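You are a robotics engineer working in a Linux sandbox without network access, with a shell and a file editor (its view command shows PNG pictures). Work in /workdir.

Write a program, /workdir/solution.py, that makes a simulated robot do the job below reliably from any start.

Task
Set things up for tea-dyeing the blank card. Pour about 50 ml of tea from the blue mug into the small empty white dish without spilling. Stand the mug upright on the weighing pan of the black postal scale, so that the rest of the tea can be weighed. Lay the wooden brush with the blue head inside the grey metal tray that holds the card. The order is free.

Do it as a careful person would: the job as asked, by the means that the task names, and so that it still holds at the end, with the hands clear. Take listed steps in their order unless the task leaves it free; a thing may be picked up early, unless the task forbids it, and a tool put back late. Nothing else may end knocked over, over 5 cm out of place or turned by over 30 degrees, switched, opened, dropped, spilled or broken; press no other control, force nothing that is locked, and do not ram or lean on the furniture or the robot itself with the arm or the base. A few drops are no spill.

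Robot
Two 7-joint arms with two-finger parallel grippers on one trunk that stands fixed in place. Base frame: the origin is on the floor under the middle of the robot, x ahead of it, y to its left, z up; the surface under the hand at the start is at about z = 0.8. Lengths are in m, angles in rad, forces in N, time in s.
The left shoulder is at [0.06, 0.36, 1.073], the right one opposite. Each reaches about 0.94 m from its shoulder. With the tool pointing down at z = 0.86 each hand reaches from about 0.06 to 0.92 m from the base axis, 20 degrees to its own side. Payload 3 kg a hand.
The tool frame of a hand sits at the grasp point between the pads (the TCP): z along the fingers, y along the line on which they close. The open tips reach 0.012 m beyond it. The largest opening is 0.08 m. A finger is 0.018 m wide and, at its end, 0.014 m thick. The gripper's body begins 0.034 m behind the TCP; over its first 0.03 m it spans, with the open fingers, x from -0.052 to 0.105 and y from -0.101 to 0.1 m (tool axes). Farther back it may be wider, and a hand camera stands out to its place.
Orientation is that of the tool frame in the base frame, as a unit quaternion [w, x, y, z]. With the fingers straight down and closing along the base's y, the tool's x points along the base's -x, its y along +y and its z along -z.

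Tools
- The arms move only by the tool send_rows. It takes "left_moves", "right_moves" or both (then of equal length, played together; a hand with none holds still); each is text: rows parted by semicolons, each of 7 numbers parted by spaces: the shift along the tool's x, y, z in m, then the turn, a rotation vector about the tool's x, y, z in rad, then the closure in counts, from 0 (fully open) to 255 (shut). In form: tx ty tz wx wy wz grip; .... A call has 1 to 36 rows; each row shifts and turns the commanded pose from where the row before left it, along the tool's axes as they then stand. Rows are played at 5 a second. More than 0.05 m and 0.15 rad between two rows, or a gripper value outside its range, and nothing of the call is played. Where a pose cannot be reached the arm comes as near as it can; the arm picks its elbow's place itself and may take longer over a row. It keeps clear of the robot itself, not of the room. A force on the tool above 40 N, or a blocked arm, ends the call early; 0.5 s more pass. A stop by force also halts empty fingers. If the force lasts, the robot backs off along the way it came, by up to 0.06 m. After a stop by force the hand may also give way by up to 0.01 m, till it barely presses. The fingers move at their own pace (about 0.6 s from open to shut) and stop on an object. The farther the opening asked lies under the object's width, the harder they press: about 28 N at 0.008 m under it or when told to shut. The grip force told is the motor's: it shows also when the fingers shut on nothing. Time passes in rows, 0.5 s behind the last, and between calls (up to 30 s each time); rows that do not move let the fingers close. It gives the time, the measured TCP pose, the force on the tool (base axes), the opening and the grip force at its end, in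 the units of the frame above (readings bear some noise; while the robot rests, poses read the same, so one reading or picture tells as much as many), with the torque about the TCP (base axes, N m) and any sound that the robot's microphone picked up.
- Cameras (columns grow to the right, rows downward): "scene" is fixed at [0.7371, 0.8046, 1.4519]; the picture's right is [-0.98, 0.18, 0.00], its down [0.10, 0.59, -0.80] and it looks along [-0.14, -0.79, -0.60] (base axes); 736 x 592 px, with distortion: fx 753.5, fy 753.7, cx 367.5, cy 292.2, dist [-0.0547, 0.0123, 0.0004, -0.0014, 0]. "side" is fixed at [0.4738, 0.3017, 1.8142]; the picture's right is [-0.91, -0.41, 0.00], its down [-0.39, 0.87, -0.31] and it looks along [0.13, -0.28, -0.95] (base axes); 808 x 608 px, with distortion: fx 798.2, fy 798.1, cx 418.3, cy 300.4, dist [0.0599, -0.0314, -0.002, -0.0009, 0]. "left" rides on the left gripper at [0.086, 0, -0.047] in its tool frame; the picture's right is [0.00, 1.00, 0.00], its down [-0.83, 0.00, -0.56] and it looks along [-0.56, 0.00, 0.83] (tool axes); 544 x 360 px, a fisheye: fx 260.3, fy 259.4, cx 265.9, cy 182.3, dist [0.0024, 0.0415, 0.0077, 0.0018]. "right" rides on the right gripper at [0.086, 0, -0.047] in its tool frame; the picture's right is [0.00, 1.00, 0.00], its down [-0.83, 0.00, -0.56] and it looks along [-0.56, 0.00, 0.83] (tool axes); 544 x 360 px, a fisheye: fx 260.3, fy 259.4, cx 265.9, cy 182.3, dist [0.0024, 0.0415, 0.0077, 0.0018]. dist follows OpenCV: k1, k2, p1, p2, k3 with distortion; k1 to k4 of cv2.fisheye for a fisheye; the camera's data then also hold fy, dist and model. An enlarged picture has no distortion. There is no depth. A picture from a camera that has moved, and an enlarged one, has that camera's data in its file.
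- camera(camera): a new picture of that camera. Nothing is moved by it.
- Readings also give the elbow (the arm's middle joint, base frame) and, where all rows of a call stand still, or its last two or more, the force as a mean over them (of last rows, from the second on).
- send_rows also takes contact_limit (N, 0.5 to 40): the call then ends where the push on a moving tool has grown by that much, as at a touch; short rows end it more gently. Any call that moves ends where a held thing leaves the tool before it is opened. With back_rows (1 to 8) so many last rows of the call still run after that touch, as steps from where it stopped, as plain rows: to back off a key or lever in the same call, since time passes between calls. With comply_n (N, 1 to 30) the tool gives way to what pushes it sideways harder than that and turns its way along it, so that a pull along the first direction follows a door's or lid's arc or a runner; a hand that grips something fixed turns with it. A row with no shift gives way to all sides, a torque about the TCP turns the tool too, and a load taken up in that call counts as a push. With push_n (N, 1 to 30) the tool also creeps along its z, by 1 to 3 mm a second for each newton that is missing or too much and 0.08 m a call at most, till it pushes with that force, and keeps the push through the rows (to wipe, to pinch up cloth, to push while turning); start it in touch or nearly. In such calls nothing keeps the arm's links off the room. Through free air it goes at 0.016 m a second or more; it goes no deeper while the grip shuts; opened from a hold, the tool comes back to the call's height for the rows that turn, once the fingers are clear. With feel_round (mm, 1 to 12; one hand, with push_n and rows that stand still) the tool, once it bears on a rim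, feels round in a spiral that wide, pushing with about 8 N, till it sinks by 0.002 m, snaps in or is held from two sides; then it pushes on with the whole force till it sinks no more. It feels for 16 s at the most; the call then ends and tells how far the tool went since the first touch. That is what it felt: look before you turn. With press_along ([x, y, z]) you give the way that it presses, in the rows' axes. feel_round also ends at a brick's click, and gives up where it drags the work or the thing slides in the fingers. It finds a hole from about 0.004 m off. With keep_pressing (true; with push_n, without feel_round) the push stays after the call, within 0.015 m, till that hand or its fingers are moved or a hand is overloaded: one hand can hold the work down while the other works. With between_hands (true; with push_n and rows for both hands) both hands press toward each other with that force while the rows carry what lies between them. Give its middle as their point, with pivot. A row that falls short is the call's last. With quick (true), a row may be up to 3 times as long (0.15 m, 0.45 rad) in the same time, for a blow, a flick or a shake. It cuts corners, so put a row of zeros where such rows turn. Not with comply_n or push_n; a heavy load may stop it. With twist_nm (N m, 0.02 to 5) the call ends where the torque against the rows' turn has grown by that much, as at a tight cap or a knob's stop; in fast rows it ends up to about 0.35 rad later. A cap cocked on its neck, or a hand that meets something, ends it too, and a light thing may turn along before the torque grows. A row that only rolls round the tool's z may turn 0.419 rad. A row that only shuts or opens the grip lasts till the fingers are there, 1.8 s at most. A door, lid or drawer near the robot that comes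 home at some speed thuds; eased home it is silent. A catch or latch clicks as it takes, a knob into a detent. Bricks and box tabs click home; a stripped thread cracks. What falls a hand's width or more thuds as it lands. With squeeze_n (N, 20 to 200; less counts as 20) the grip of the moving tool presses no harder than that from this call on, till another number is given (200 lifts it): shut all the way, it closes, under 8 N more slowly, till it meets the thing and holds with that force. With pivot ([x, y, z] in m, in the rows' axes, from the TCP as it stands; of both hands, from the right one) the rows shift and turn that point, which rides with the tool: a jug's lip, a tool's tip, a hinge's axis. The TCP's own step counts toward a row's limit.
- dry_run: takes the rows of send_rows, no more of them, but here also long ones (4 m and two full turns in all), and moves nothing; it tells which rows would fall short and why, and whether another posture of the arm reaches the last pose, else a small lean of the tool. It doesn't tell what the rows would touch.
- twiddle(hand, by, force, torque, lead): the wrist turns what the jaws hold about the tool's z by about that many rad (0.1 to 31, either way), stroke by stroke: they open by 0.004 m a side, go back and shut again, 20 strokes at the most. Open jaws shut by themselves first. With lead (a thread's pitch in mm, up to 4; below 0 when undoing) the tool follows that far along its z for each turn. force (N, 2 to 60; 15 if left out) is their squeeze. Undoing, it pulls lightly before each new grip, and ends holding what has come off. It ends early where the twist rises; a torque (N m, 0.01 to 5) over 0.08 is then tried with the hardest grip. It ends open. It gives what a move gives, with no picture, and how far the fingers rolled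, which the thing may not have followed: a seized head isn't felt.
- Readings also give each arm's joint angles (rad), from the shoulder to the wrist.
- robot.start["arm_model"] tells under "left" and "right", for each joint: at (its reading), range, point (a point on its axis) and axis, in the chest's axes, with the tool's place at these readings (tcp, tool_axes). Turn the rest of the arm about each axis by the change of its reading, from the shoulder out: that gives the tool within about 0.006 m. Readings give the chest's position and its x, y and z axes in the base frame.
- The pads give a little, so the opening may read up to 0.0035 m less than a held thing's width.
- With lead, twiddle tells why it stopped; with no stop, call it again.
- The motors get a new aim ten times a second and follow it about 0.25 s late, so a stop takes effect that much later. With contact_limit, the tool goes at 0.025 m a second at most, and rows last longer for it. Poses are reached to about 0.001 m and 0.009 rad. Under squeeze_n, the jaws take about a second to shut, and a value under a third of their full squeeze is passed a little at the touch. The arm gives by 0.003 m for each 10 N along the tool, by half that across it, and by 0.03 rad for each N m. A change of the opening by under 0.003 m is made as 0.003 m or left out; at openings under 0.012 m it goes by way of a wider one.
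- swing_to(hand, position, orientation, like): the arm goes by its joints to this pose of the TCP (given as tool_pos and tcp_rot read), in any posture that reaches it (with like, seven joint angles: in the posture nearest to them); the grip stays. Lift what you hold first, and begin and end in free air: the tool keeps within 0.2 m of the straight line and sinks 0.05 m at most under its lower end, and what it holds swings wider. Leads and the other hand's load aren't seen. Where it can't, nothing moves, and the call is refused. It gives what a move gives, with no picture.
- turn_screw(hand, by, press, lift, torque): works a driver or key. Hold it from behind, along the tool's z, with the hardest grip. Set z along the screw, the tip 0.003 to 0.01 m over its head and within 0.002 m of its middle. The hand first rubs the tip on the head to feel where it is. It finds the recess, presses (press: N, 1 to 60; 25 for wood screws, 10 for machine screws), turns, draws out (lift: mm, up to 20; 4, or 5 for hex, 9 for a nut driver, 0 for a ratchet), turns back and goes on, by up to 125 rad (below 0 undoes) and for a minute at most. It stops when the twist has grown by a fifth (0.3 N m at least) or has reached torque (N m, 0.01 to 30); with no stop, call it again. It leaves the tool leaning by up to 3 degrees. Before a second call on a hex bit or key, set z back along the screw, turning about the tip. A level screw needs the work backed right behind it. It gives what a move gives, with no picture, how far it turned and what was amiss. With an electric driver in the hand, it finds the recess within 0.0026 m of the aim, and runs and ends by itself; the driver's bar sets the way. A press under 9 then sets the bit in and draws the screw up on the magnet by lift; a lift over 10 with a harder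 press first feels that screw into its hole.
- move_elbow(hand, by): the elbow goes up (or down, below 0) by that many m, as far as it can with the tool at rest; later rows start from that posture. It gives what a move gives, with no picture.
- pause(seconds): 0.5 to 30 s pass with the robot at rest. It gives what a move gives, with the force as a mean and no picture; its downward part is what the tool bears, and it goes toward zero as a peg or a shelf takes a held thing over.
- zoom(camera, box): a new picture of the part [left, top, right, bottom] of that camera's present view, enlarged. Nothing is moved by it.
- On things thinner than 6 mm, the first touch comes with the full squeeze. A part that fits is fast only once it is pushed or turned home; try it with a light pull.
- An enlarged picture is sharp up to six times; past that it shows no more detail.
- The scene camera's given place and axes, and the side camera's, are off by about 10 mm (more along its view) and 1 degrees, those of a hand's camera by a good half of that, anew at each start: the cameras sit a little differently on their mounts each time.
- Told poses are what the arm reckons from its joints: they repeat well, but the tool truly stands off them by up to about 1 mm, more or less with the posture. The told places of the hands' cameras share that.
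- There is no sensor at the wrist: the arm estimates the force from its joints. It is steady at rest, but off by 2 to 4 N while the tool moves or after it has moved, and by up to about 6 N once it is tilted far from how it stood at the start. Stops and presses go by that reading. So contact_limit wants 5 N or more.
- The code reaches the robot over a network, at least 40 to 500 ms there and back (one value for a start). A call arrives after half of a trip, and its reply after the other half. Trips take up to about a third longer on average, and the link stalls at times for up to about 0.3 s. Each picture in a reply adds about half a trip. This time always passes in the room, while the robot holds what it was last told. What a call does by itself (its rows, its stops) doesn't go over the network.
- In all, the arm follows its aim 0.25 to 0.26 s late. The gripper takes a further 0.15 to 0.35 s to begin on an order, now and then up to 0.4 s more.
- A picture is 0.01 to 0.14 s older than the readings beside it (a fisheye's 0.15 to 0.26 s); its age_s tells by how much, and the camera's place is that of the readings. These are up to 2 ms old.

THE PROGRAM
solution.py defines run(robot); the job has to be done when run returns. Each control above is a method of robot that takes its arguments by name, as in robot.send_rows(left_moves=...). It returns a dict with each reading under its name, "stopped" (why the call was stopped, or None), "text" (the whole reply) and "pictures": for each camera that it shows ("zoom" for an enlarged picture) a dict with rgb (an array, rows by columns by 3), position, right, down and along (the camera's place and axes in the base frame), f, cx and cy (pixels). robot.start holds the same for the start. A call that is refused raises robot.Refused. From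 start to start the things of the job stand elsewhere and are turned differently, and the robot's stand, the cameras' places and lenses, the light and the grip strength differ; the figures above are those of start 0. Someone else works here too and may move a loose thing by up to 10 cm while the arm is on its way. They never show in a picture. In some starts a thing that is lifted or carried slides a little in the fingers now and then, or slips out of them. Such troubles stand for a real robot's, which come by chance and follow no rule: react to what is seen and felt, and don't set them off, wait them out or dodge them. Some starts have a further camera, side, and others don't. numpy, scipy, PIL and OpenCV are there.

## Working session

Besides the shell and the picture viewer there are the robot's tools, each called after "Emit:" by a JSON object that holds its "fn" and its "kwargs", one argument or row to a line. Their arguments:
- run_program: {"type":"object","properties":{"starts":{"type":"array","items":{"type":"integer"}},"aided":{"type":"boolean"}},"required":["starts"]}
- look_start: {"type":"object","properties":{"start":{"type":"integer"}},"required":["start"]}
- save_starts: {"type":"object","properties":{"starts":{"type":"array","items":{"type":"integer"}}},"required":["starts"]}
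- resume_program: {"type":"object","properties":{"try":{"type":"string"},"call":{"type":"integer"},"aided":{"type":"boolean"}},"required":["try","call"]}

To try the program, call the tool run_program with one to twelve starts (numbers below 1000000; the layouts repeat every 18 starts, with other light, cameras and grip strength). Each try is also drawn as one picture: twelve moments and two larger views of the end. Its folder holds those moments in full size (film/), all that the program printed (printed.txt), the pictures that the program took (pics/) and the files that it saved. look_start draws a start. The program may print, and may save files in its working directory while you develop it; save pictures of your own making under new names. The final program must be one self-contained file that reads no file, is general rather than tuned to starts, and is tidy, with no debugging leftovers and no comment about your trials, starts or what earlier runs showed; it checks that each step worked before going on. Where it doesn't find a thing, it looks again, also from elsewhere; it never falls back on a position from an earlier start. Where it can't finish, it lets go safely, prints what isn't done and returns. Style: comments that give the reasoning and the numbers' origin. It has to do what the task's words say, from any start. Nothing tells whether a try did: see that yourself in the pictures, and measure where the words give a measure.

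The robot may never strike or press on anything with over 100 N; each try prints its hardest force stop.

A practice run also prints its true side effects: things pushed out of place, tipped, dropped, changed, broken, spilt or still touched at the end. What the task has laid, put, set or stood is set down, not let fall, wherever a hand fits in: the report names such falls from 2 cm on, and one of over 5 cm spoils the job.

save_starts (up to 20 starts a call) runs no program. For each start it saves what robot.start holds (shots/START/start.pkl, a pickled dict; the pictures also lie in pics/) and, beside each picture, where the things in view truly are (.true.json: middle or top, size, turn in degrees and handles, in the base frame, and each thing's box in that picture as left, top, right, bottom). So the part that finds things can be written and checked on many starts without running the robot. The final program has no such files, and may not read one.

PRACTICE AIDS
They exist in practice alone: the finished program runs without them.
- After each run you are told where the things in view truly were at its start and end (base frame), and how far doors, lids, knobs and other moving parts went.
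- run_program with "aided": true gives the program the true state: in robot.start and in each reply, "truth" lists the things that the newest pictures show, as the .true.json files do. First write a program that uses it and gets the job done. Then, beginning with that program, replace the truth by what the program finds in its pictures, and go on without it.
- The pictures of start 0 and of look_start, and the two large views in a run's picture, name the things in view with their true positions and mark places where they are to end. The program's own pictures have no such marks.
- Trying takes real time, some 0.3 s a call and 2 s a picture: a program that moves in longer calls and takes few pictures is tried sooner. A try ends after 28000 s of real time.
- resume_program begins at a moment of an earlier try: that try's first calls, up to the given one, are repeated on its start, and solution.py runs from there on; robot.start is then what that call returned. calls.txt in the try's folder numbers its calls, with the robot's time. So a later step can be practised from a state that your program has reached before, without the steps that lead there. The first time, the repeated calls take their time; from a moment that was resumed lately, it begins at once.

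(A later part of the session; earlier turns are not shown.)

```bash
cd /workdir; awk '$2>135 && $2<262 {printf "%s:%s:%s ", $1,$2,$4}' runs/068_start16211/calls.txt; echo; ls runs/068_start16211/pics | grep png | tr '\n' ' '; cat dev/src/i_brush.py
```

```text
88:137.9:send_rows 89:138.2:dry_run 90:142.6:send_rows 91:142.8:camera 92:144.8:dry_run 93:146.5:send_rows 94:146.8:camera 95:148.9:send_rows 96:152.6:send_rows 97:157.5:send_rows 98:159.2:send_rows 99:160.7:send_rows 100:161.2:dry_run 101:163.0:send_rows 102:163.3:camera 103:164.9:dry_run 104:168.7:send_rows 105:169.0:camera 106:171.3:send_rows 107:173.9:send_rows 108:175.0:send_rows 109:176.8:send_rows 110:177.0:camera 111:178.9:send_rows 112:180.0:send_rows 113:181.4:send_rows 114:183.3:send_rows 115:184.8:send_rows 116:185.4:dry_run 117:189.2:send_rows 118:189.4:camera 119:191.8:dry_run 120:194.6:send_rows 121:194.9:camera 122:196.3:dry_run 123:200.1:send_rows 124:200.3:camera 125:202.7:send_rows 126:205.3:send_rows 127:206.5:send_rows 128:208.3:send_rows 129:208.6:camera 130:210.4:send_rows 131:210.6:dry_run 132:211.9:send_rows 133:213.1:send_rows 134:214.2:send_rows 135:216.1:send_rows 136:217.9:send_rows 137:218.4:dry_run 138:219.4:move_elbow 139:223.4:send_rows 140:223.6:camera 141:226.1:dry_run 142:228.9:send_rows 143:229.1:camera 144:230.6:dry_run 145:234.0:send_rows 146:234.4:camera 147:236.8:send_rows 148:239.2:send_rows 149:240.4:send_rows 150:241.7:send_rows 151:242.0:camera 152:243.8:send_rows 153:244.1:dry_run 154:245.7:send_rows 155:245.9:camera 156:248.0:send_rows 157:248.2:camera 158:250.9:send_rows 159:251.2:camera 160:253.9:send_rows 161:254.1:camera 162:256.7:send_rows 163:256.9:camera 164:259.6:send_rows 165:259.9:camera 
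000_left.png 000_right.png 000_scene.png 000_side.png 004_left.png 005_right.png 006_zoom.png 008_zoom.png 009_zoom.png 015_left.png 016_zoom.png 020_left.png 023_left.png 026_left.png 030_left.png 041_left.png 042_zoom.png 046_left.png 048_left.png 052_left.png 055_left.png 058_left.png 060_left.png 062_left.png 065_left.png 067_left.png 068_zoom.png 071_left.png 075_left.png 079_left.png 081_left.png 083_left.png 086_left.png 088_left.png 090_left.png 093_left.png 101_left.png 102_zoom.png 106_left.png 111_right.png 114_right.png 124_right.png 127_right.png 133_right.png 142_right.png 146_right.png 149_right.png 155_right.png 167_right.png 171_right.png 174_right.png 180_right.png 184_right.png 186_right.png 188_right.png 191_right.png 193_right.png 195_right.png 204_right.png 208_left.png 209_right.png # ------------------------------------------------------------------ the brush

TRAY_FLOOR = 0.002
HANDLE_WIDTH = 0.02
# The brush in its own frame: origin on top of its middle, x toward the head.
BRUSH = np.vstack([box_points((first, -width / 2, -BRUSH_THICKNESS), (last, width / 2, top), 0.03)
                   for first, last, width, top in ((BRUSH_TAIL, BRUSH_NECK, HANDLE_WIDTH, 0.0),
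                                                   (BRUSH_NECK, BRUSH_TIP, BRUSH_WIDTH, 0.003))])
# The brush can tip between the pads, and a low end would drag the tray along by its rim. So it is
# carried as if it hung 0.009 m lower than it does.
SAGGING_BRUSH = BRUSH - 0.009 * UP
# Where along the brush the fingers may take it, and what that costs: the middle of the handle is
# best; the head is for when nothing else can be got at.
GRIP_SPOTS = {-0.07: 0.18, -0.04: 0.09, -0.015: 0.015, 0.005: 0.045, 0.025: 0.1, 0.056: 0.9, 0.085: 1.5}


def gripped_width(along):
    """The most that the brush measures across, under pads that are 0.018 m wide."""
    return BRUSH_WIDTH if along > BRUSH_NECK else 2 * np.interp(along + 0.009, *BRUSH_HANDLE.T)


class BrushJob:
    """Lays the brush in the tray, taking it by the handle and carrying it low."""

    def __init__(self, room):
        self.room = room
        self.arm = None
        self.view = None        # the last picture of the held brush
        self.fumbles = 0        # grasps that have failed since the brush was last held or slid

    def room_in_tray(self, lying):
        """The least distance from the brush to the outside of the tray's rim."""
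        return -self.room.tray.beside(placed(lying, BRUSH)).max()

    def how_it_lies(self, arm, view):
        """The pose of the brush that this view has just shown.

        After a slip it may rest on something, such as the tray's rim. Where that could be, a second
        view from beside the first tells how high it lies.
        """
        room, brush = self.room, self.room.brush
        if self.room_in_tray(brush.pose()) > 0.012 or room.clearance(placed(brush.pose(), BRUSH), brush) > 0.006:
            return brush.pose()
        options = []
        for aside in (-0.12, 0.12, -0.08, 0.08):
            pose = frame(aside * heading(brush.yaw + np.pi / 2)) @ arm.pose
            cost = (pose[0, 3] - 10 * abs(aside) + penalty(arm.spare_reach(pose), 0.005, 0.03)
                    + penalty(room.room_round(arm, pose), 0.012, 0.035))
            options.append((cost, arm, [pose]))
        best = room.cheapest(options)
        if best is None or not room.travel(arm, best[2][0]):
            return brush.pose()
        second = arm.look()
        survey = Survey([second], brush)
        again = find_brush(survey, room.on_counter(survey, brush))
        if again is None or level_distance(again.place, brush.place) > 0.035:
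            return brush.pose()
        lying = brush_in_space((view, second), (brush, again))
        print("space", np.round(lying[:3, 3], 4), round(np.degrees(bearing(lying[:3, 0]))), "ends", np.round((placed(lying, [(BRUSH_TAIL, 0, 0), (BRUSH_TIP, 0, 0)])[:, 2] - 0.808) * 1000))  #DEV
        brush.place, brush.yaw, brush.top = lying[:3, 3].copy(), bearing(lying[:3, 0]), placed(lying, BRUSH)[:, 2].max()
        return lying

    def laying_options(self, arm, held):
        """Ways to lay the brush, as (cost, arm, tool pose). Aslant, it has the most room all round."""
        tray, options, tool = self.room.tray, [], np.linalg.inv(held)
        middle = (*tray.place[:2], COUNTER_Z + TRAY_FLOOR + BRUSH_THICKNESS)
        for yaw in tray.yaw + np.radians([half + skew for half in (0, 180) for skew in (-35, -25, -12, 0, 12, 25, 35)]):
            lying = level_pose(middle, yaw)
            pose = lying @ tool
            cost = (penalty(self.room_in_tray(lying), 0.012, 0.024) + 0.3 * abs(tool_yaw(pose))
                    + penalty(spare_turn(pose), 0.0, 0.3) + penalty(arm.spare_reach(pose), 0.01, 0.03))
            if np.isfinite(cost):
                cost += penalty(self.room.clearance(placed(pose, HAND), self.room.brush), 0.003, 0.015)
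            options.append((cost, arm, [pose]))
        return options

    def finger_room(self, grasp, opening):
        """The least gap round the fingers. They may both be outside the tray, above its rim, or inside it."""
        room, fingers = self.room, placed(grasp, finger_points(opening))
        return max(room.clearance(fingers, room.brush), -0.006 - room.tray.beside(fingers).max())

    def plan_grasp(self, lying):
        """The arm, its tool pose and opening, and the brush's pose in the tool once the fingers shut; or None.

        Where the wall or the reach forbids gripping square across the handle, the fingers come
        down a little askew and swing the brush into line as they shut.
        """
        room, brush, options = self.room, self.room.brush, []
        in_tray = room.tray.beside(brush.place) < 0
        head = Thing(placed(lying, [(BRUSH_NECK + BRUSH_TIP) / 2, 0, 0]), brush.yaw, (BRUSH_HEAD, BRUSH_WIDTH))
        for arm, flip, along, pitch in itertools.product(room.arms, (0, np.pi), GRIP_SPOTS, (0, 0.1, 0.2, 0.3, 0.4)):
            # The fingertips' lowest corner is level with the handle's underside.
            tcp = (along, 0.0, 0.0125 * np.cos(pitch) + 0.009 * np.sin(pitch) - BRUSH_THICKNESS)
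            held, laying = np.linalg.inv(tool_pose(tcp, flip, pitch)), None
            for skew in np.radians([0, -10, 10, -20, 20]):
                grasp = lying @ tool_pose(tcp, flip + skew, pitch)
                cost = (level_distance(arm.pose[:3, 3], brush.place) + abs(skew) + 0.5 * pitch + GRIP_SPOTS[along]
                        + 0.1 * abs(tool_yaw(grasp)) + penalty(spare_turn(grasp), 0.0, 0.3)
                        + penalty(arm.spare_reach(raised(grasp, 0.08)), 0.003, 0.02))
                if not np.isfinite(cost):
                    continue
                width = (gripped_width(along) + 0.018 * abs(np.sin(skew))) / np.cos(skew)
                # A finger comes down 0.013 m off the handle, or else midway between it and what lies beside it.
                margin = min(0.013, (self.finger_room(grasp, width + 0.026) + 0.013) / 2)
                opening, hand = width + 2 * margin, placed(grasp, HAND)
                cost += penalty(margin, 0.002, 0.011) + penalty(hand[:, 2].min() - COUNTER_Z, 0.008, 0.012)
                if not np.isfinite(cost):
                    continue
                laying = laying or least_costly(self.laying_options(arm, held))
                cost += laying[0] + penalty(room.clearance(hand, brush), 0.003, 0.02)
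                cost += penalty(self.finger_room(grasp, opening), 0.001, 0.008)
                if along < BRUSH_NECK:
                    cost += penalty(head.gaps(placed(grasp, finger_points(opening))).min(), 0.005, 0.008)
                if skew and not in_tray:
                    cost += penalty(room.clearance(placed(grasp @ held, BRUSH), brush), 0.002, 0.01)
                options.append((cost, arm, [raised(grasp, 0.08), grasp, *laying[2]], opening, held))
        best = room.cheapest(options)
        if best is None:
            return None
        print("grasp", best[1].name, round(best[0], 2), np.round(best[2][1][:3, 3], 3), "yaw", round(np.degrees(tool_yaw(best[2][1]))), "pitch", round(np.arccos(min(1, -best[2][1][2, 2])), 2), round(best[3], 3), "along", np.round(np.linalg.inv(best[4])[0, 3], 3))  #DEV
        return best[1], best[2][1], best[3], best[4]

    def slide_worth(self, lying, shift, along):
        """The room for a hand `along` the shifted brush, less a little for the way; -inf if the way is barred."""
        room, brush, points = self.room, self.room.brush, placed(lying, BRUSH)
        way = room.clearance(points + np.linspace(0, shift, 6)[:, None], brush)
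        if way.min() < min(way[0], 0.006) - 0.002 or points[:, 0].min() + shift[0] < room.wall - COUNTER_DEPTH + 0.03:
            return -np.inf
        square = tool_pose(placed(lying, (along, 0.0, 0.0)) + shift, wrap(2 * brush.yaw) / 2, 0.0)
        hand = placed(square, np.vstack([HAND, finger_points(0.045)]))
        return min(room.clearance(hand, brush), 0.015) - 0.05 * np.linalg.norm(shift)

    def sliding_option(self, arm, touch, shift, press, cost, body):
        poses = np.array([touch, frame(shift / 2) @ touch, frame(shift) @ touch])
        cost += (0.2 * abs(tool_yaw(touch)) + penalty(spare_turn(touch), 0.0, 0.3)
                 + penalty(arm.spare_reach(poses).min(), 0.005, 0.03)
                 + penalty(self.room.clearance(placed(poses, body), self.room.brush).min(), 0.001, 0.02))
        return cost, arm, [raised(touch, 0.04), *poses], press

    def pushing_options(self, lying):
        """Ways to push the brush along by an end, with the fingertips 0.002 m over the counter."""
        brush, body, options = self.room.brush, np.vstack([HAND, finger_points(0.0)]), []
        for end, far in itertools.product((1, -1), (0.05, 0.08, 0.11)):
            shift = -end * far * heading(brush.yaw)
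            worth = self.slide_worth(lying, shift, -0.05)
            tcp = (*placed(lying, (end * (BRUSH_TIP + 0.022), 0.0, 0.0))[:2], COUNTER_Z + 0.0125)
            for arm, quarter in itertools.product(self.room.arms, range(4) if worth > 0.002 else []):
                touch = tool_pose(tcp, brush.yaw + quarter * np.pi / 2, 0.0)
                options.append(self.sliding_option(arm, touch, shift - end * 0.01 * heading(brush.yaw), -0.002,
                                                   -100 * worth, body))
        return options

    def drawing_options(self, lying):
        """Ways to draw the brush along under the fingertips.

        The arm's give makes 5 to 10 N of pressing 0.0035 m; the rubber pads then hold better than the
        counter. They would jam if they went away from the shoulder or the way they lean, and are least
        apt to when they trail behind the hand.
        """
        shifts = [far * heading(angle) for far in (0.03, 0.06, 0.09) for angle in np.radians(np.arange(0, 360, 20))]
        worths = np.array([self.slide_worth(lying, shift, 0.0) for shift in shifts])
        # The fingers slip more easily on the head, but its side stands further off a wall.
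        spots = {(along, 0.0, 0.0): 3 * abs(along) for along in (-0.09, -0.065, -0.035, 0.0, 0.025)}
        spots.update({(0.052, aside, 0.003): 1.5 for aside in (-0.01, 0.01)})
        options = []
        for arm in self.room.arms:
            inward = np.where(shifts @ (lying[:3, 3] - arm.shoulder) <= 0, worths, -np.inf)
            shift, worth = shifts[inward.argmax()], inward.max()
            for spot, yaw, pitch in itertools.product(spots, np.radians(np.arange(-80, 81, 20)),
                                                      (0.0, 0.1, 0.25, 0.4, 0.55)):
                if pitch * (shift @ heading(yaw)) <= 0:
                    # Leaning fingers bear with their lower edge, which is 0.009 m off the middle.
                    touch = tool_pose(placed(lying, spot), yaw, pitch) @ frame((-0.009 if pitch else 0.0, 0.0, -0.0125))
                    cost = abs(pitch - 0.25) + spots[spot] - 100 * worth
                    options.append(self.sliding_option(arm, touch, shift, 0.0035, cost, HAND))
        return options

    def in_place(self, arm, lying):
        """Whether the hand, from just above, sees the brush where it lay. If not, it is looked for."""
        if shows_brush(arm.look(), lying) or "brush" in self.room.hard_to_see:
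            return True
        arm.grip = OPEN
        self.room.look_for_missed(arm, "brush", 0.19)
        return False

    def slide_clear(self, lying):
        """Slide the brush, with the shut fingertips, to where a hand has room round it.

        Pushing it by an end is surest; where that gains nothing, as beside the wall, it is drawn by its top.
        """
        room = self.room
        best = room.cheapest(self.pushing_options(lying)) or room.cheapest(self.drawing_options(lying))
        if best is None:
            raise Trouble("neither hand can take hold of the brush")
        _, arm, (above, touch, _, end), press = best
        arm.grip, shift = SHUT, (end - touch)[:3, 3]
        print("slide", arm.name, round(best[0], 2), press, np.round(shift, 3), np.round(touch[:3, 3], 3), "yaw", round(np.degrees(tool_yaw(touch))), "pitch", round(np.arccos(min(1, -touch[2, 2])), 2))  #DEV
        if not (room.travel(arm, above) and self.in_place(arm, lying)):
            return
        if arm.go(raised(touch, 0.016), contact_limit=8.0) and arm.feel_down(0.023):
            pressed = raised(arm.pose, -press)
            arm.play([pressed, pressed] + glide(pressed, frame(shift) @ pressed, 0.025), contact_limit=22.0)
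            print("slid", np.round(arm.pose[:3, 3] - touch[:3, 3], 4), arm.last[arm.name + "_wrist_force"])  #DEV
            room.brush.place += shift
        arm.go(raised(arm.pose, 0.05), speed=0.1)
        arm.set_grip(OPEN)

    def in_fingers(self):
        return self.arm.width > 0.005

    def holding(self):
        """Whether the brush is still in the fingers. If it has tipped between them, that is noted in its shape."""
        arm = self.arm
        if self.in_fingers():
            self.view = arm.look()
            seen = held_brush(self.view, arm.load_pose(), arm.pose[:3, 3], True)
            arm.shape = [placed(np.linalg.inv(arm.load_pose()) @ seen, BRUSH), SAGGING_BRUSH]
            print("  hangs", arm.last["t"], np.round(DEVOPT["fit"][0][:3] * 1000), np.round(np.degrees(DEVOPT["fit"][0][4:])), round(DEVOPT["fit"][1], 2), round((arm.shape[0][:, 2].min() + BRUSH_THICKNESS) * 1000), arm.width)  #DEV
        return self.in_fingers()

    def straddle(self, grasp, opening):
        """Lower the open fingers beside the handle. False if they meet something too high up.

        The handle is only 0.007 m thick, so the fingertips feel for the top that it lies on. Where
        it lies higher they stop a little under it, and above the tray's rim if that is between them.
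        """
        arm, tray, reach = self.arm, self.room.tray, opening / 2 + 0.014
        # A finger may just catch an edge, since places are known to about 0.003 m: then try to either side.
        beside = [grasp @ frame((0.0, aside, 0.0)) for aside in (-0.0035, 0.0035)]
        for pose in [grasp, *sorted(beside, key=lambda one: -self.finger_room(one, opening))]:
            tips = placed(pose, box_points((-0.009, -reach, 0.0125), (0.009, reach, 0.0125), 0.01))
            across_rim = tips[:, 2].min() > tray.top and tray.beside(tips).min() < 0 < tray.beside(tips).max() + 0.004
            further = min(0.006, tips[:, 2].min() - tray.top - 0.001) if across_rim else 0.006
            if arm.go(raised(pose, 0.008), contact_limit=8.0):
                arm.feel_down(0.008 + further)
                # Up by a hair, touch or no touch: fingertips that rest on the top jam as they shut.
                arm.go(raised(arm.pose, 0.001))
            print("touch", np.round(arm.pose[:3, 3] - grasp[:3, 3], 4), round(further, 4), arm.last[arm.name + "_wrist_force"])  #DEV
            if arm.pose[2, 3] < grasp[2, 3] + 0.006:
                return True
            arm.go(raised(arm.pose, 0.015), speed=0.1)
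        return False

    def push_over(self):
        """Tip a brush that stands on its edge between the fingers onto its face, toward the side with more room."""
        room, arm = self.room, self.arm
        # The fingertips meet the handle's upper half, and pass over the brush once it lies flat.
        start = raised(arm.pose, COUNTER_Z + 0.028 - arm.pose[2, 3])
        points = np.vstack([placed(start, HAND), placed(room.brush.pose(), BRUSH)])
        shift = max((aside * heading(tool_yaw(start) + np.pi / 2) for aside in (-0.03, 0.03)),
                    key=lambda one: room.clearance(points + one, room.brush))
        arm.set_grip(grip_for(0.04))
        if arm.go(start):
            arm.go(frame(shift) @ start, contact_limit=8.0)
        print("pushover", np.round(shift, 3), arm.width)  #DEV

    def pick_up(self):
        """True once the brush is in the hand, a little above where it lay."""
        room = self.room
        nearest = min(room.arms, key=lambda one: level_distance(one.shoulder, room.brush.place))
        view = room.find_again(nearest, "brush", 0.19)
        if view is None:
            return False
        lying = self.how_it_lies(nearest, view)
        # A grasp that has failed twice won't work a third time where the brush lies now.
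        plan = self.plan_grasp(lying) if self.fumbles < 2 else None
        if plan is None:
            self.fumbles = 0
            self.slide_clear(lying)
            return False
        arm, grasp, opening, held = plan
        self.arm, arm.grip = arm, grip_for(opening)
        if not (room.travel(arm, raised(grasp, 0.04)) and self.in_place(arm, lying)):
            return False
        if self.straddle(grasp, opening):
            arm.set_grip(SHUT)
            print("shut", arm.width)  #DEV
            # The handle is 0.015 m wide or more; narrower than 0.0125 m, the brush is on its edge.
            if self.in_fingers() and arm.width < 0.0125:
                self.push_over()
            elif self.in_fingers() and arm.width < gripped_width(np.linalg.inv(held)[0, 3]) + 0.007:
                arm.take(held_brush(arm.look(), arm.pose @ held, arm.pose[:3, 3], False), [SAGGING_BRUSH])
                print("  lies", np.round(DEVOPT["fit"][0][:3] * 1000, 1), np.round(np.degrees(DEVOPT["fit"][0][5]), 1), round(DEVOPT["fit"][1], 2))  #DEV
                room.brush, self.fumbles = None, 0
                return arm.go(raised(arm.pose, CARRY_GAP), speed=0.05) and self.in_fingers()
        self.fumbles += 1
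        arm.set_grip(grip_for(opening))
        arm.go(raised(arm.pose, 0.08))
        arm.set_grip(OPEN)
        return False

    def take_to_tray(self):
        """Carry the brush to over the tray. False if it has to be put down elsewhere first."""
        room, arm = self.room, self.arm
        best = room.cheapest(self.laying_options(arm, arm.held))
        if best is None or not room.carry(arm, best[2][0] @ arm.held, self.holding):
            return False
        if still_there(self.view, room.tray) or "tray" in room.hard_to_see:
            return True
        self.let_go(room.tray)
        room.look_for_missed(arm, "tray", 0.27)
        return False

    def lay_down(self):
        """Feel for what lies under the brush, and let go."""
        room, arm = self.room, self.arm
        if self.in_fingers():
            arm.feel_down(arm.pose[2, 3] - COUNTER_Z)
        print("lay", np.round(arm.pose[:3, 3], 4), arm.width, arm.last[arm.name + "_wrist_force"])  #DEV
        lying, arm.held = arm.load_pose(), None
        room.brush = Thing((*lying[:2, 3], COUNTER_Z + BRUSH_THICKNESS), bearing(lying[:3, 0]),
                           (BRUSH_LENGTH, BRUSH_WIDTH))
        # Off the card by a hair first, or the opening fingers would drag it.
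        arm.go(raised(arm.pose, 0.001))
        arm.set_grip(grip_for(arm.width + 0.018))
        arm.go(raised(arm.pose, 0.06), speed=0.1)
        arm.set_grip(OPEN)

    def let_go(self, missed=None):
        if self.arm is not None and self.arm.held is not None:
            self.room.carry_aside(self.arm, self.holding, missed)
            self.lay_down()

    def look_into_tray(self):
        room = self.room
        view, brush = room.find_again(self.arm, "tray", 0.27), None
        if view is not None:
            survey = Survey([view], room.brush)
            brush = find_brush(survey, room.on_counter(survey))
        if brush is None:
            room.survey("brush", "tray")
        else:
            room.brush = brush
            if not self.undone():
                self.how_it_lies(self.arm, view)
        print("laid", np.round(room.brush.place, 4), round(np.degrees(room.brush.yaw)), round(self.room_in_tray(room.brush.pose()), 4))  #DEV

    def undone(self):
        """What is left to do, by what was last seen. The tray's rim is 0.002 m thick."""
        room = self.room
        laid = room.brush and room.tray and self.room_in_tray(room.brush.pose()) > 0.002
        return [] if laid else ["the brush is not in the tray"]

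    def do(self):
        room = self.room
        if room.brush is None or room.tray is None:
            room.survey("brush", "tray")
        for _ in range(8):
            if self.arm is not None and room.tray.beside(room.brush.place) < BRUSH_LENGTH / 2:
                self.look_into_tray()
                if not self.undone():
                    return
            if self.pick_up() and self.take_to_tray():
                self.lay_down()
            self.let_go()
```

```bash
cd /workdir; sed -n 60,360p dev/src/d_find.py
```

```text
        if around is not None:
            low, high = around.place - reach, around.place + reach
        self.xs, self.ys = (np.arange(low[k], high[k], cell) for k in (0, 1))
        self.cells = np.stack(np.meshgrid(self.xs, self.ys, [0.0], indexing="ij"), -1)[:, :, 0]
        self.views, self.cell = views, cell
        self.laid = {}

    def lay(self, images, height):
        """Each view's image at that height over the counter, and where the view has sight."""
        if height not in self.laid:
            points = self.cells + (COUNTER_Z + height) * UP
            self.laid[height] = ([view.pixels(points).astype(np.float32) for view in self.views],
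                                 np.array([in_sight(view, points) for view in self.views]))
        pixels, seen = self.laid[height]
        return np.array([cv2.remap(image.astype(np.float32), at, None, cv2.INTER_LINEAR)
                         for image, at in zip(images, pixels)]), seen

    def colour(self, name, height):
        """The share of the views in which each cell has that colour."""
        maps, seen = self.lay([view.colours[name] for view in self.views], height)
        return (maps * seen).sum(0) / np.maximum(seen.sum(0), 1)

    def edges(self, height):
        """Edge strength (0 to 1) with the doubled angle of its normal as two layers; sight as a third.

        Doubling makes it blind to which side is lighter, since glare turns the tray from dark to
        white; faint edges count almost as much as strong ones, since the dish is white on white.
        """
        # Enlarged pictures are finer than the map; smoothing them first takes out their grain.
        images = [view.brightness() if view.fisheye else cv2.GaussianBlur(view.brightness(), (0, 0), 1.5)
                  for view in self.views]
        maps, seen = self.lay(images, height)
        total = np.zeros(maps.shape[1:], complex)
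        for image, mask in zip(maps, seen):
            slope = ndimage.gaussian_filter(image, 0.7, (1, 0)) + 1j * ndimage.gaussian_filter(image, 0.7, (0, 1))
            total += mask * slope ** 2 / (np.abs(slope) ** 2 + 0.02 ** 2)
        total /= np.maximum(seen.sum(0), 1)
        return [cv2.GaussianBlur(layer.astype(np.float32), (0, 0), 0.8)
                for layer in (total.real, total.imag, seen.any(0))]

    def match(self, edges, outline):
        """For an outline centred on each cell: the share of it that lies along edges, and that is in sight."""
        points, outward = outline[0], outline[2]
        spots = np.rint(points[:, :2] / self.cell).astype(int)
        half = np.abs(spots).max()
        doubled = (outward[:, 0] + 1j * outward[:, 1]) ** 2
        sums = []
        for layer, weights in zip(edges, (doubled.real, doubled.imag, 1.0)):
            kernel = np.zeros((2 * half + 1,) * 2, np.float32)
            np.add.at(kernel, tuple((spots + half).T), weights / len(points))
            sums.append(cv2.filter2D(layer, -1, kernel, borderType=cv2.BORDER_CONSTANT))
        return sums[0] + sums[1], sums[2]

    def best(self, score, allowed, height):
        cell = np.unravel_index(np.where(allowed, score, -1).argmax(), score.shape)
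        return self.cells[cell] + (COUNTER_Z + height) * UP, score[cell] if allowed[cell] else -1

    def best_rectangle(self, size, height, allowed, yaws=np.radians(np.arange(-90, 90, 4))):
        """The rectangle that best lies along the edges. Up to three fifths of it may be out of sight."""
        edges = self.edges(height)

        def best_at(yaw):
            found, seen = self.match(edges, rectangle_outline((0, 0, 0), yaw, size))
            place, score = self.best(found / np.maximum(seen, 0.4), allowed, height)
            return Thing(place, yaw, size, score=score)

        rough = max(map(best_at, yaws), key=lambda one: one.score)
        return max(map(best_at, rough.yaw + np.radians([-2, -1, 0, 1, 2])), key=lambda one: one.score)

    def rings(self, radius, height, least=6):
        """For each cell, how well the worse half of a ring round it lies along the edges.

        A corner or a handle fits a part of a ring; only a round thing fits it on all sides.
        Of the ring's eight arcs, `least` should be in sight.
        """
        edges = self.edges(height)
        arcs = np.linspace(0, 2 * np.pi, 120, endpoint=False).reshape(8, -1)
        found, seen = np.stack([self.match(edges, circle_outline(np.zeros(3), radius, arc)) for arc in arcs], 1)
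        scores = np.sort(np.where(seen > 0.6, found / np.maximum(seen, 0.6), 1.0), 0)
        half = ((seen > 0.6).sum(0) + 1) // 2
        return (scores * (np.arange(8)[:, None, None] < half)).sum(0) / np.maximum(half, least / 2)

    def off(self, things, margin):
        """The cells that are further than `margin` outside these things."""
        clear = np.ones(self.cells.shape[:2], bool)
        for thing in things:
            if thing is not None:
                clear &= thing.beside(self.cells) > margin
        return clear

    def blobs(self, mask):
        """The connected patches of a mask as arrays of cells, largest first."""
        labels, count = ndimage.label(mask, np.ones((3, 3)))
        sizes = np.bincount(labels.ravel(), minlength=count + 1)[1:]
        return [self.cells[labels == label + 1] for label in np.argsort(-sizes)[:6]]


def rectangle_outline(place, yaw, size, gap=0.004):
    """A level rectangle's sides, short of the corners, which may be rounded."""
    rows = []
    for side in range(4):
        outward, along = heading(yaw + side * np.pi / 2), heading(yaw + (side + 1) * np.pi / 2)
        half = size[1 - side % 2] / 2 - 0.012
        rows += [(place + outward * size[side % 2] / 2 + along * at, along, outward)
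                 for at in np.arange(-half, half, gap)]
    return tuple(np.stack(rows, 1))


def circle_outline(centre, radius, angles=np.linspace(0, 2 * np.pi, 120, endpoint=False)):
    return centre + radius * heading(angles), heading(angles + np.pi / 2), heading(angles)


def find_wall(survey):
    """The x of the wall, erring to the near side."""
    middle = np.abs(survey.ys - 0.05) < 0.35
    lines = np.sqrt(np.clip(survey.edges(0.0)[0][:, middle].mean(1), 0, None))
    # Three long edges: the foot of the wall, and the counter's front 0.44 and 0.458 m before it.
    score = sum(np.interp(survey.xs - before, survey.xs, lines, left=0.0) for before in (0.0, 0.44, 0.458))
    return survey.xs[score.argmax()] - 0.006


def find_scale(survey, on_counter, before):
    """The scale, with its yaw pointing from the display to the pan; or None. `before` is its last sighting."""
    maps, seen = survey.lay([view.brightness() for view in survey.views], SCALE_HEIGHT)
    # Glare lies elsewhere in each view, so the darkest view tells the top's own shade.
    shade = np.array([image - np.percentile(image[mask & on_counter], 75) if (mask & on_counter).any() else image
                      for image, mask in zip(maps, seen)])
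    shade = np.where(seen, shade, 0.0).min(0)
    dark = ndimage.uniform_filter((shade < -1.0).astype(float), round(0.14 / survey.cell)) * on_counter
    scale = survey.best_rectangle(SCALE_SIZE, SCALE_HEIGHT, dark > max(0.5, dark.max() - 0.2))
    if scale.score < 0.4:
        return None
    local = scale.local(survey.cells)
    ends = [np.median(shade[(np.abs(local[..., 0] - side * SCALE_DISPLAY) < 0.010) & (np.abs(local[..., 1]) < 0.026)])
            for side in (1, -1)]
    # The display's end is the lighter one; as the mug may hide it, the last sighting counts too.
    if ends[1] > ends[0] + (0.5 * np.cos(scale.yaw - before.yaw) if before else 0.0):
        scale.yaw = wrap(scale.yaw + np.pi)
    return scale


def find_tray(survey, on_counter, scale):
    """The tray: a rectangle of its size that is not the scale; or None."""
    tray = survey.best_rectangle(TRAY_SIZE, TRAY_HEIGHT, on_counter & survey.off([scale], 0.06))
    return tray if tray.score > 0.3 else None


def find_rings(survey, allowed, radius, height):
    """Up to three places where a round thing of that size may stand, the likeliest first."""
    score, found = survey.rings(radius, height), []
    for _ in range(3):
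        place, fit = survey.best(score, allowed & survey.off(found, 0.01), height)
        if fit > 0.15:
            found.append(Thing(place, radius=radius, score=fit))
    return found


def confirm_dish(view, near, within=0.015, least=6):
    """The dish, if a close or enlarged picture shows its rim `within` that far of there; else None."""
    survey = Survey([view], near, within + 0.05, 0.001)
    close = level_distance(survey.cells, near.place) < within
    place, score = survey.best(survey.rings(DISH_RIDGE, DISH_HEIGHT, least), close, DISH_HEIGHT)
    print("dish", np.round(place, 4), round(float(score), 2), round(float(survey.rings(TIN_RADIUS, TIN_HEIGHT)[close].max()), 2), in_sight(view, circle_outline(place, DISH_RIDGE)[0]).mean().round(2))  #DEV
    # The paste tin is pale and round too, but a little smaller.
    if score < max(0.48, survey.rings(TIN_RADIUS, TIN_HEIGHT)[close].max() - 0.05):
        return None
    return Thing(place, radius=DISH_RADIUS, score=score)


def still_there(view, thing):
    """Whether a rectangular thing's edges lie within 0.016 m of where they were, and no better elsewhere."""
    survey, height = Survey([view], thing), thing.top - COUNTER_Z
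    apart = level_distance(survey.cells, thing.place)
    here, elsewhere = (survey.best_rectangle(thing.size, height, apart < reach, thing.yaw + np.radians([-4, 0, 4]))
                       for reach in (0.016, 0.12))
    print("there", np.round(here.place - thing.place, 3), round(float(here.score), 2), np.round(elsewhere.place - thing.place, 3), round(float(elsewhere.score), 2))  #DEV
    return here.score > max(0.4, elsewhere.score - 0.1)


def mug_votes(views, feet, lean):
    """For each place that a mug's foot might have: the signs for it less those against, and their number."""
    votes, counts = 0, 0
    for view in views:
        sight = (view.position - feet.mean(0)) @ lean
        half = np.arccos(min(MUG_RADIUS / np.hypot(*sight[:2]), 0.7))
        front = heading(bearing(sight) + half * np.linspace(-0.8, 0.8, 7))
        flanks = heading(bearing(sight) + half * np.array([-1, 1]))
        # Blue on the wall that faces the camera; not blue beside it, before it, or in the opening.
        inside = [front * (MUG_BODY - 0.001) + height * UP for height in (0.014, 0.035, 0.060, 0.087)]
        outside = [flanks * (MUG_RADIUS + 0.006) + height * UP for height in (0.015, 0.04, 0.06, 0.08)]
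        outside += [front * (MUG_RADIUS + 0.006), front * 0.030 + MUG_HEIGHT * UP]
        for offsets, sign in ((inside, 1), (outside, -1)):
            points = feet[:, None] + np.vstack(offsets) @ lean.T
            seen = in_sight(view, points)
            blue = sample(view.colours["blue"], view.pixels(points))
            votes, counts = votes + (sign * (2 * blue - 1) * seen).sum(1), counts + seen.sum(1)
    return votes, counts


def mug_near(views, place, scale, tilt, toward):
    """The best fit within 0.05 m of a place for a mug that leans so far that way, and its votes."""
    steps, lean = np.linspace(-0.05, 0.05, 21 if tilt else 41), turn(tilt * heading(toward + np.pi / 2))
    feet = place + np.stack(np.meshgrid(steps, steps, [0.0]), -1).reshape(-1, 3)
    if scale is not None and not tilt:
        feet[scale.beside(feet) < 0, 2] = scale.top
    # Tilted, it rests on an edge, with the middle of its foot about 0.01 m up.
    feet[:, 2] += 0.01 if tilt else 0.0
    votes, counts = mug_votes(views, feet, lean)
    best = votes.argmax()
    return Thing(feet[best] + MUG_HEIGHT * lean[:, 2], radius=MUG_RADIUS, lean=lean, votes=votes[best],
                 score=votes[best] / max(counts[best], 1))


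def find_mug(survey, on_counter, scale, may_lean):
    """The mug: `place` is the middle of its rim and `yaw` points to its handle; or None."""
    # From steeply above, the mug may show less blue than the brush's head.
    for blob in survey.blobs(on_counter & (survey.colour("blue", 0.045) > 0.6))[:2]:
        near = functools.partial(mug_near, survey.views, blob.mean(0) + COUNTER_Z * UP, scale)
        mug = near(0.0, 0.0)
        if DEVOPT.get("v"): print("mugvote", np.round(mug.place, 3), round(mug.votes), round(mug.score, 2))  #DEV
        if may_lean:
            # By their heights, the brush, the tray's rim and the scale's edge tilt it by up to 25 degrees.
            leans = itertools.product(np.radians([5, 11, 16, 22]), np.radians(np.arange(0, 360, 20)))
            leaning = max(itertools.starmap(near, leans), key=lambda one: one.votes)
            print("leanvote", round(mug.score, 2), round(leaning.score, 2), np.round(leaning.place, 3), np.round(leaning.lean[:, 2], 2))  #DEV
            if leaning.score > mug.score + 0.05:
                mug = leaning
        if mug.votes > 25 and mug.score > 0.6:
            mug.yaw = handle_yaw(survey.views, mug)
            return mug
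    return None


def handle_yaw(views, mug):
    """The direction in which a handle would explain the blue seen outside the mug's body."""
    yaws, foot = np.radians(np.arange(0, 360, 4)), mug.pose() @ frame(-MUG_HEIGHT * UP)
    arcs = placed(foot, heading(yaws)[:, None] * MUG_HANDLE[:, :1] + MUG_HANDLE[:, 1:] * UP)
    body = np.vstack([placed(foot, circle_outline(height * UP, MUG_RADIUS + 0.003)[0]) for height in (0, MUG_HEIGHT)])
    votes = np.zeros(len(yaws))
    for view in views:
        pixels = view.pixels(arcs)
        telling = in_sight(view, arcs) & (sample(view.shadow([body]), pixels) < 0.5)
        votes += ((2 * sample(view.colours["blue"], pixels) - 1) * telling).sum(1)
    return wrap(mug.yaw + yaws[ndimage.gaussian_filter1d(votes, 1.5, mode="wrap").argmax()])


def find_brush(survey, on_counter):
    """The brush: `place` is its middle and `yaw` points to its head; or None."""
    wood, blue = (survey.colour(name, BRUSH_THICKNESS * 0.75) for name in ("wood", "blue"))
    best = None
    for blob in survey.blobs(on_counter & (ndimage.gaussian_filter(wood, 0.8) > 0.4)):
        if len(blob) < 60:
            break
        axis = np.linalg.svd(blob - blob.mean(0), full_matrices=False)[2][0]
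        # Tea has the colour of wood and the mug that of the head, but the tea in the dish is a wide
        # patch: its cells scatter 0.018 m about its axis, the handle's 0.006 m.
        if np.std(blob @ np.cross(UP, axis)) > 0.009:
            continue
        for ahead in (axis, -axis):
            aside = np.cross(UP, ahead)
            middles = blob.mean(0) + np.arange(-0.06, 0.11, 0.001)[:, None] * ahead

            def share(layer, first, last, width):
                strip = (np.linspace(first, last, 12)[:, None, None] * ahead
                         + np.array([-width, 0, width])[:, None] * aside).reshape(-1, 3)
                cells = ((middles[:, None] + strip)[..., :2] - survey.cells[0, 0, :2]) / survey.cell
                return sample(layer, cells[..., ::-1]).mean(1)

            # Wood from the tail to the neck and no further, then blue to the tip.
            tail, neck, tip = BRUSH_TAIL, BRUSH_NECK, BRUSH_TIP
            handle, head = share(wood, tail + 0.015, neck, 0.003), share(blue, neck, tip, 0.008)
            ends = (share(wood, neck - 0.01, neck, 0.003) - share(wood, neck, neck + 0.01, 0.003)
                    + share(wood, tail, tail + 0.02, 0.003) - share(wood, tail - 0.02, tail, 0.003))
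            score = handle + 0.5 * head + 0.25 * ends
            at = score.argmax()
            if handle[at] > 0.45 and head[at] > 0.3 and (best is None or score[at] > best.score):
                best = Thing(middles[at] + (COUNTER_Z + BRUSH_THICKNESS) * UP, bearing(ahead),
                             (BRUSH_LENGTH, BRUSH_WIDTH), score=score[at])
    return best


def find_bystanders(survey, on_counter):
    """What else could be in the way of a hand or its load, by colour, as lists of upright cylinders."""
    found = {}
    # The spray bottle is 0.1 m wide and 0.225 m tall, the sponge 0.09 by 0.06 m and 0.032 m tall;
    # the red things are the wax pellets in their tray, which is 0.09 by 0.07 m, and the tools for them.
    for colour, level, foot, radius, height, count in (("purple", 0.005, 0.065, 0.055, 0.23, 1),
                                                       ("green", 0.03, 0.13, 0.058, 0.033, 1),
                                                       ("red", 0.008, 0.13, 0.06, 0.013, 3)):
        # Grown by 0.01 m, so that labels and gaps don't split a patch.
        patches = ndimage.maximum_filter(survey.colour(colour, level) > 0.45, 11)
        for blob in survey.blobs(on_counter & patches)[:count]:
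            if len(blob) * survey.cell ** 2 > 0.0015:
                # A tall thing is smeared over the map behind its foot.
                away = min((level_distance(blob, view.position) for view in survey.views), key=np.min)
                place = blob[away < away.min() + foot].mean(0) + COUNTER_Z * UP
                found.setdefault(colour, []).append(Thing(place, radius=radius, top=COUNTER_Z + height))
    return found
```

```bash
cd /workdir; python3 - <<'E'
import cv2,numpy as np
d='runs/068_start16211/pics/'
fs=['124','127','133','146','149','155','171','174','180']
ims=[]
for f in fs:
    im=cv2.imread(d+f+'_right.png'); cv2.putText(im,f,(2,14),0,0.5,(0,0,255),1); ims.append(im)
cv2.imwrite('dev/m.png',np.vstack([np.hstack(ims[i:i+3]) for i in range(0,9,3)]))
E
```

```text
(no output)
```

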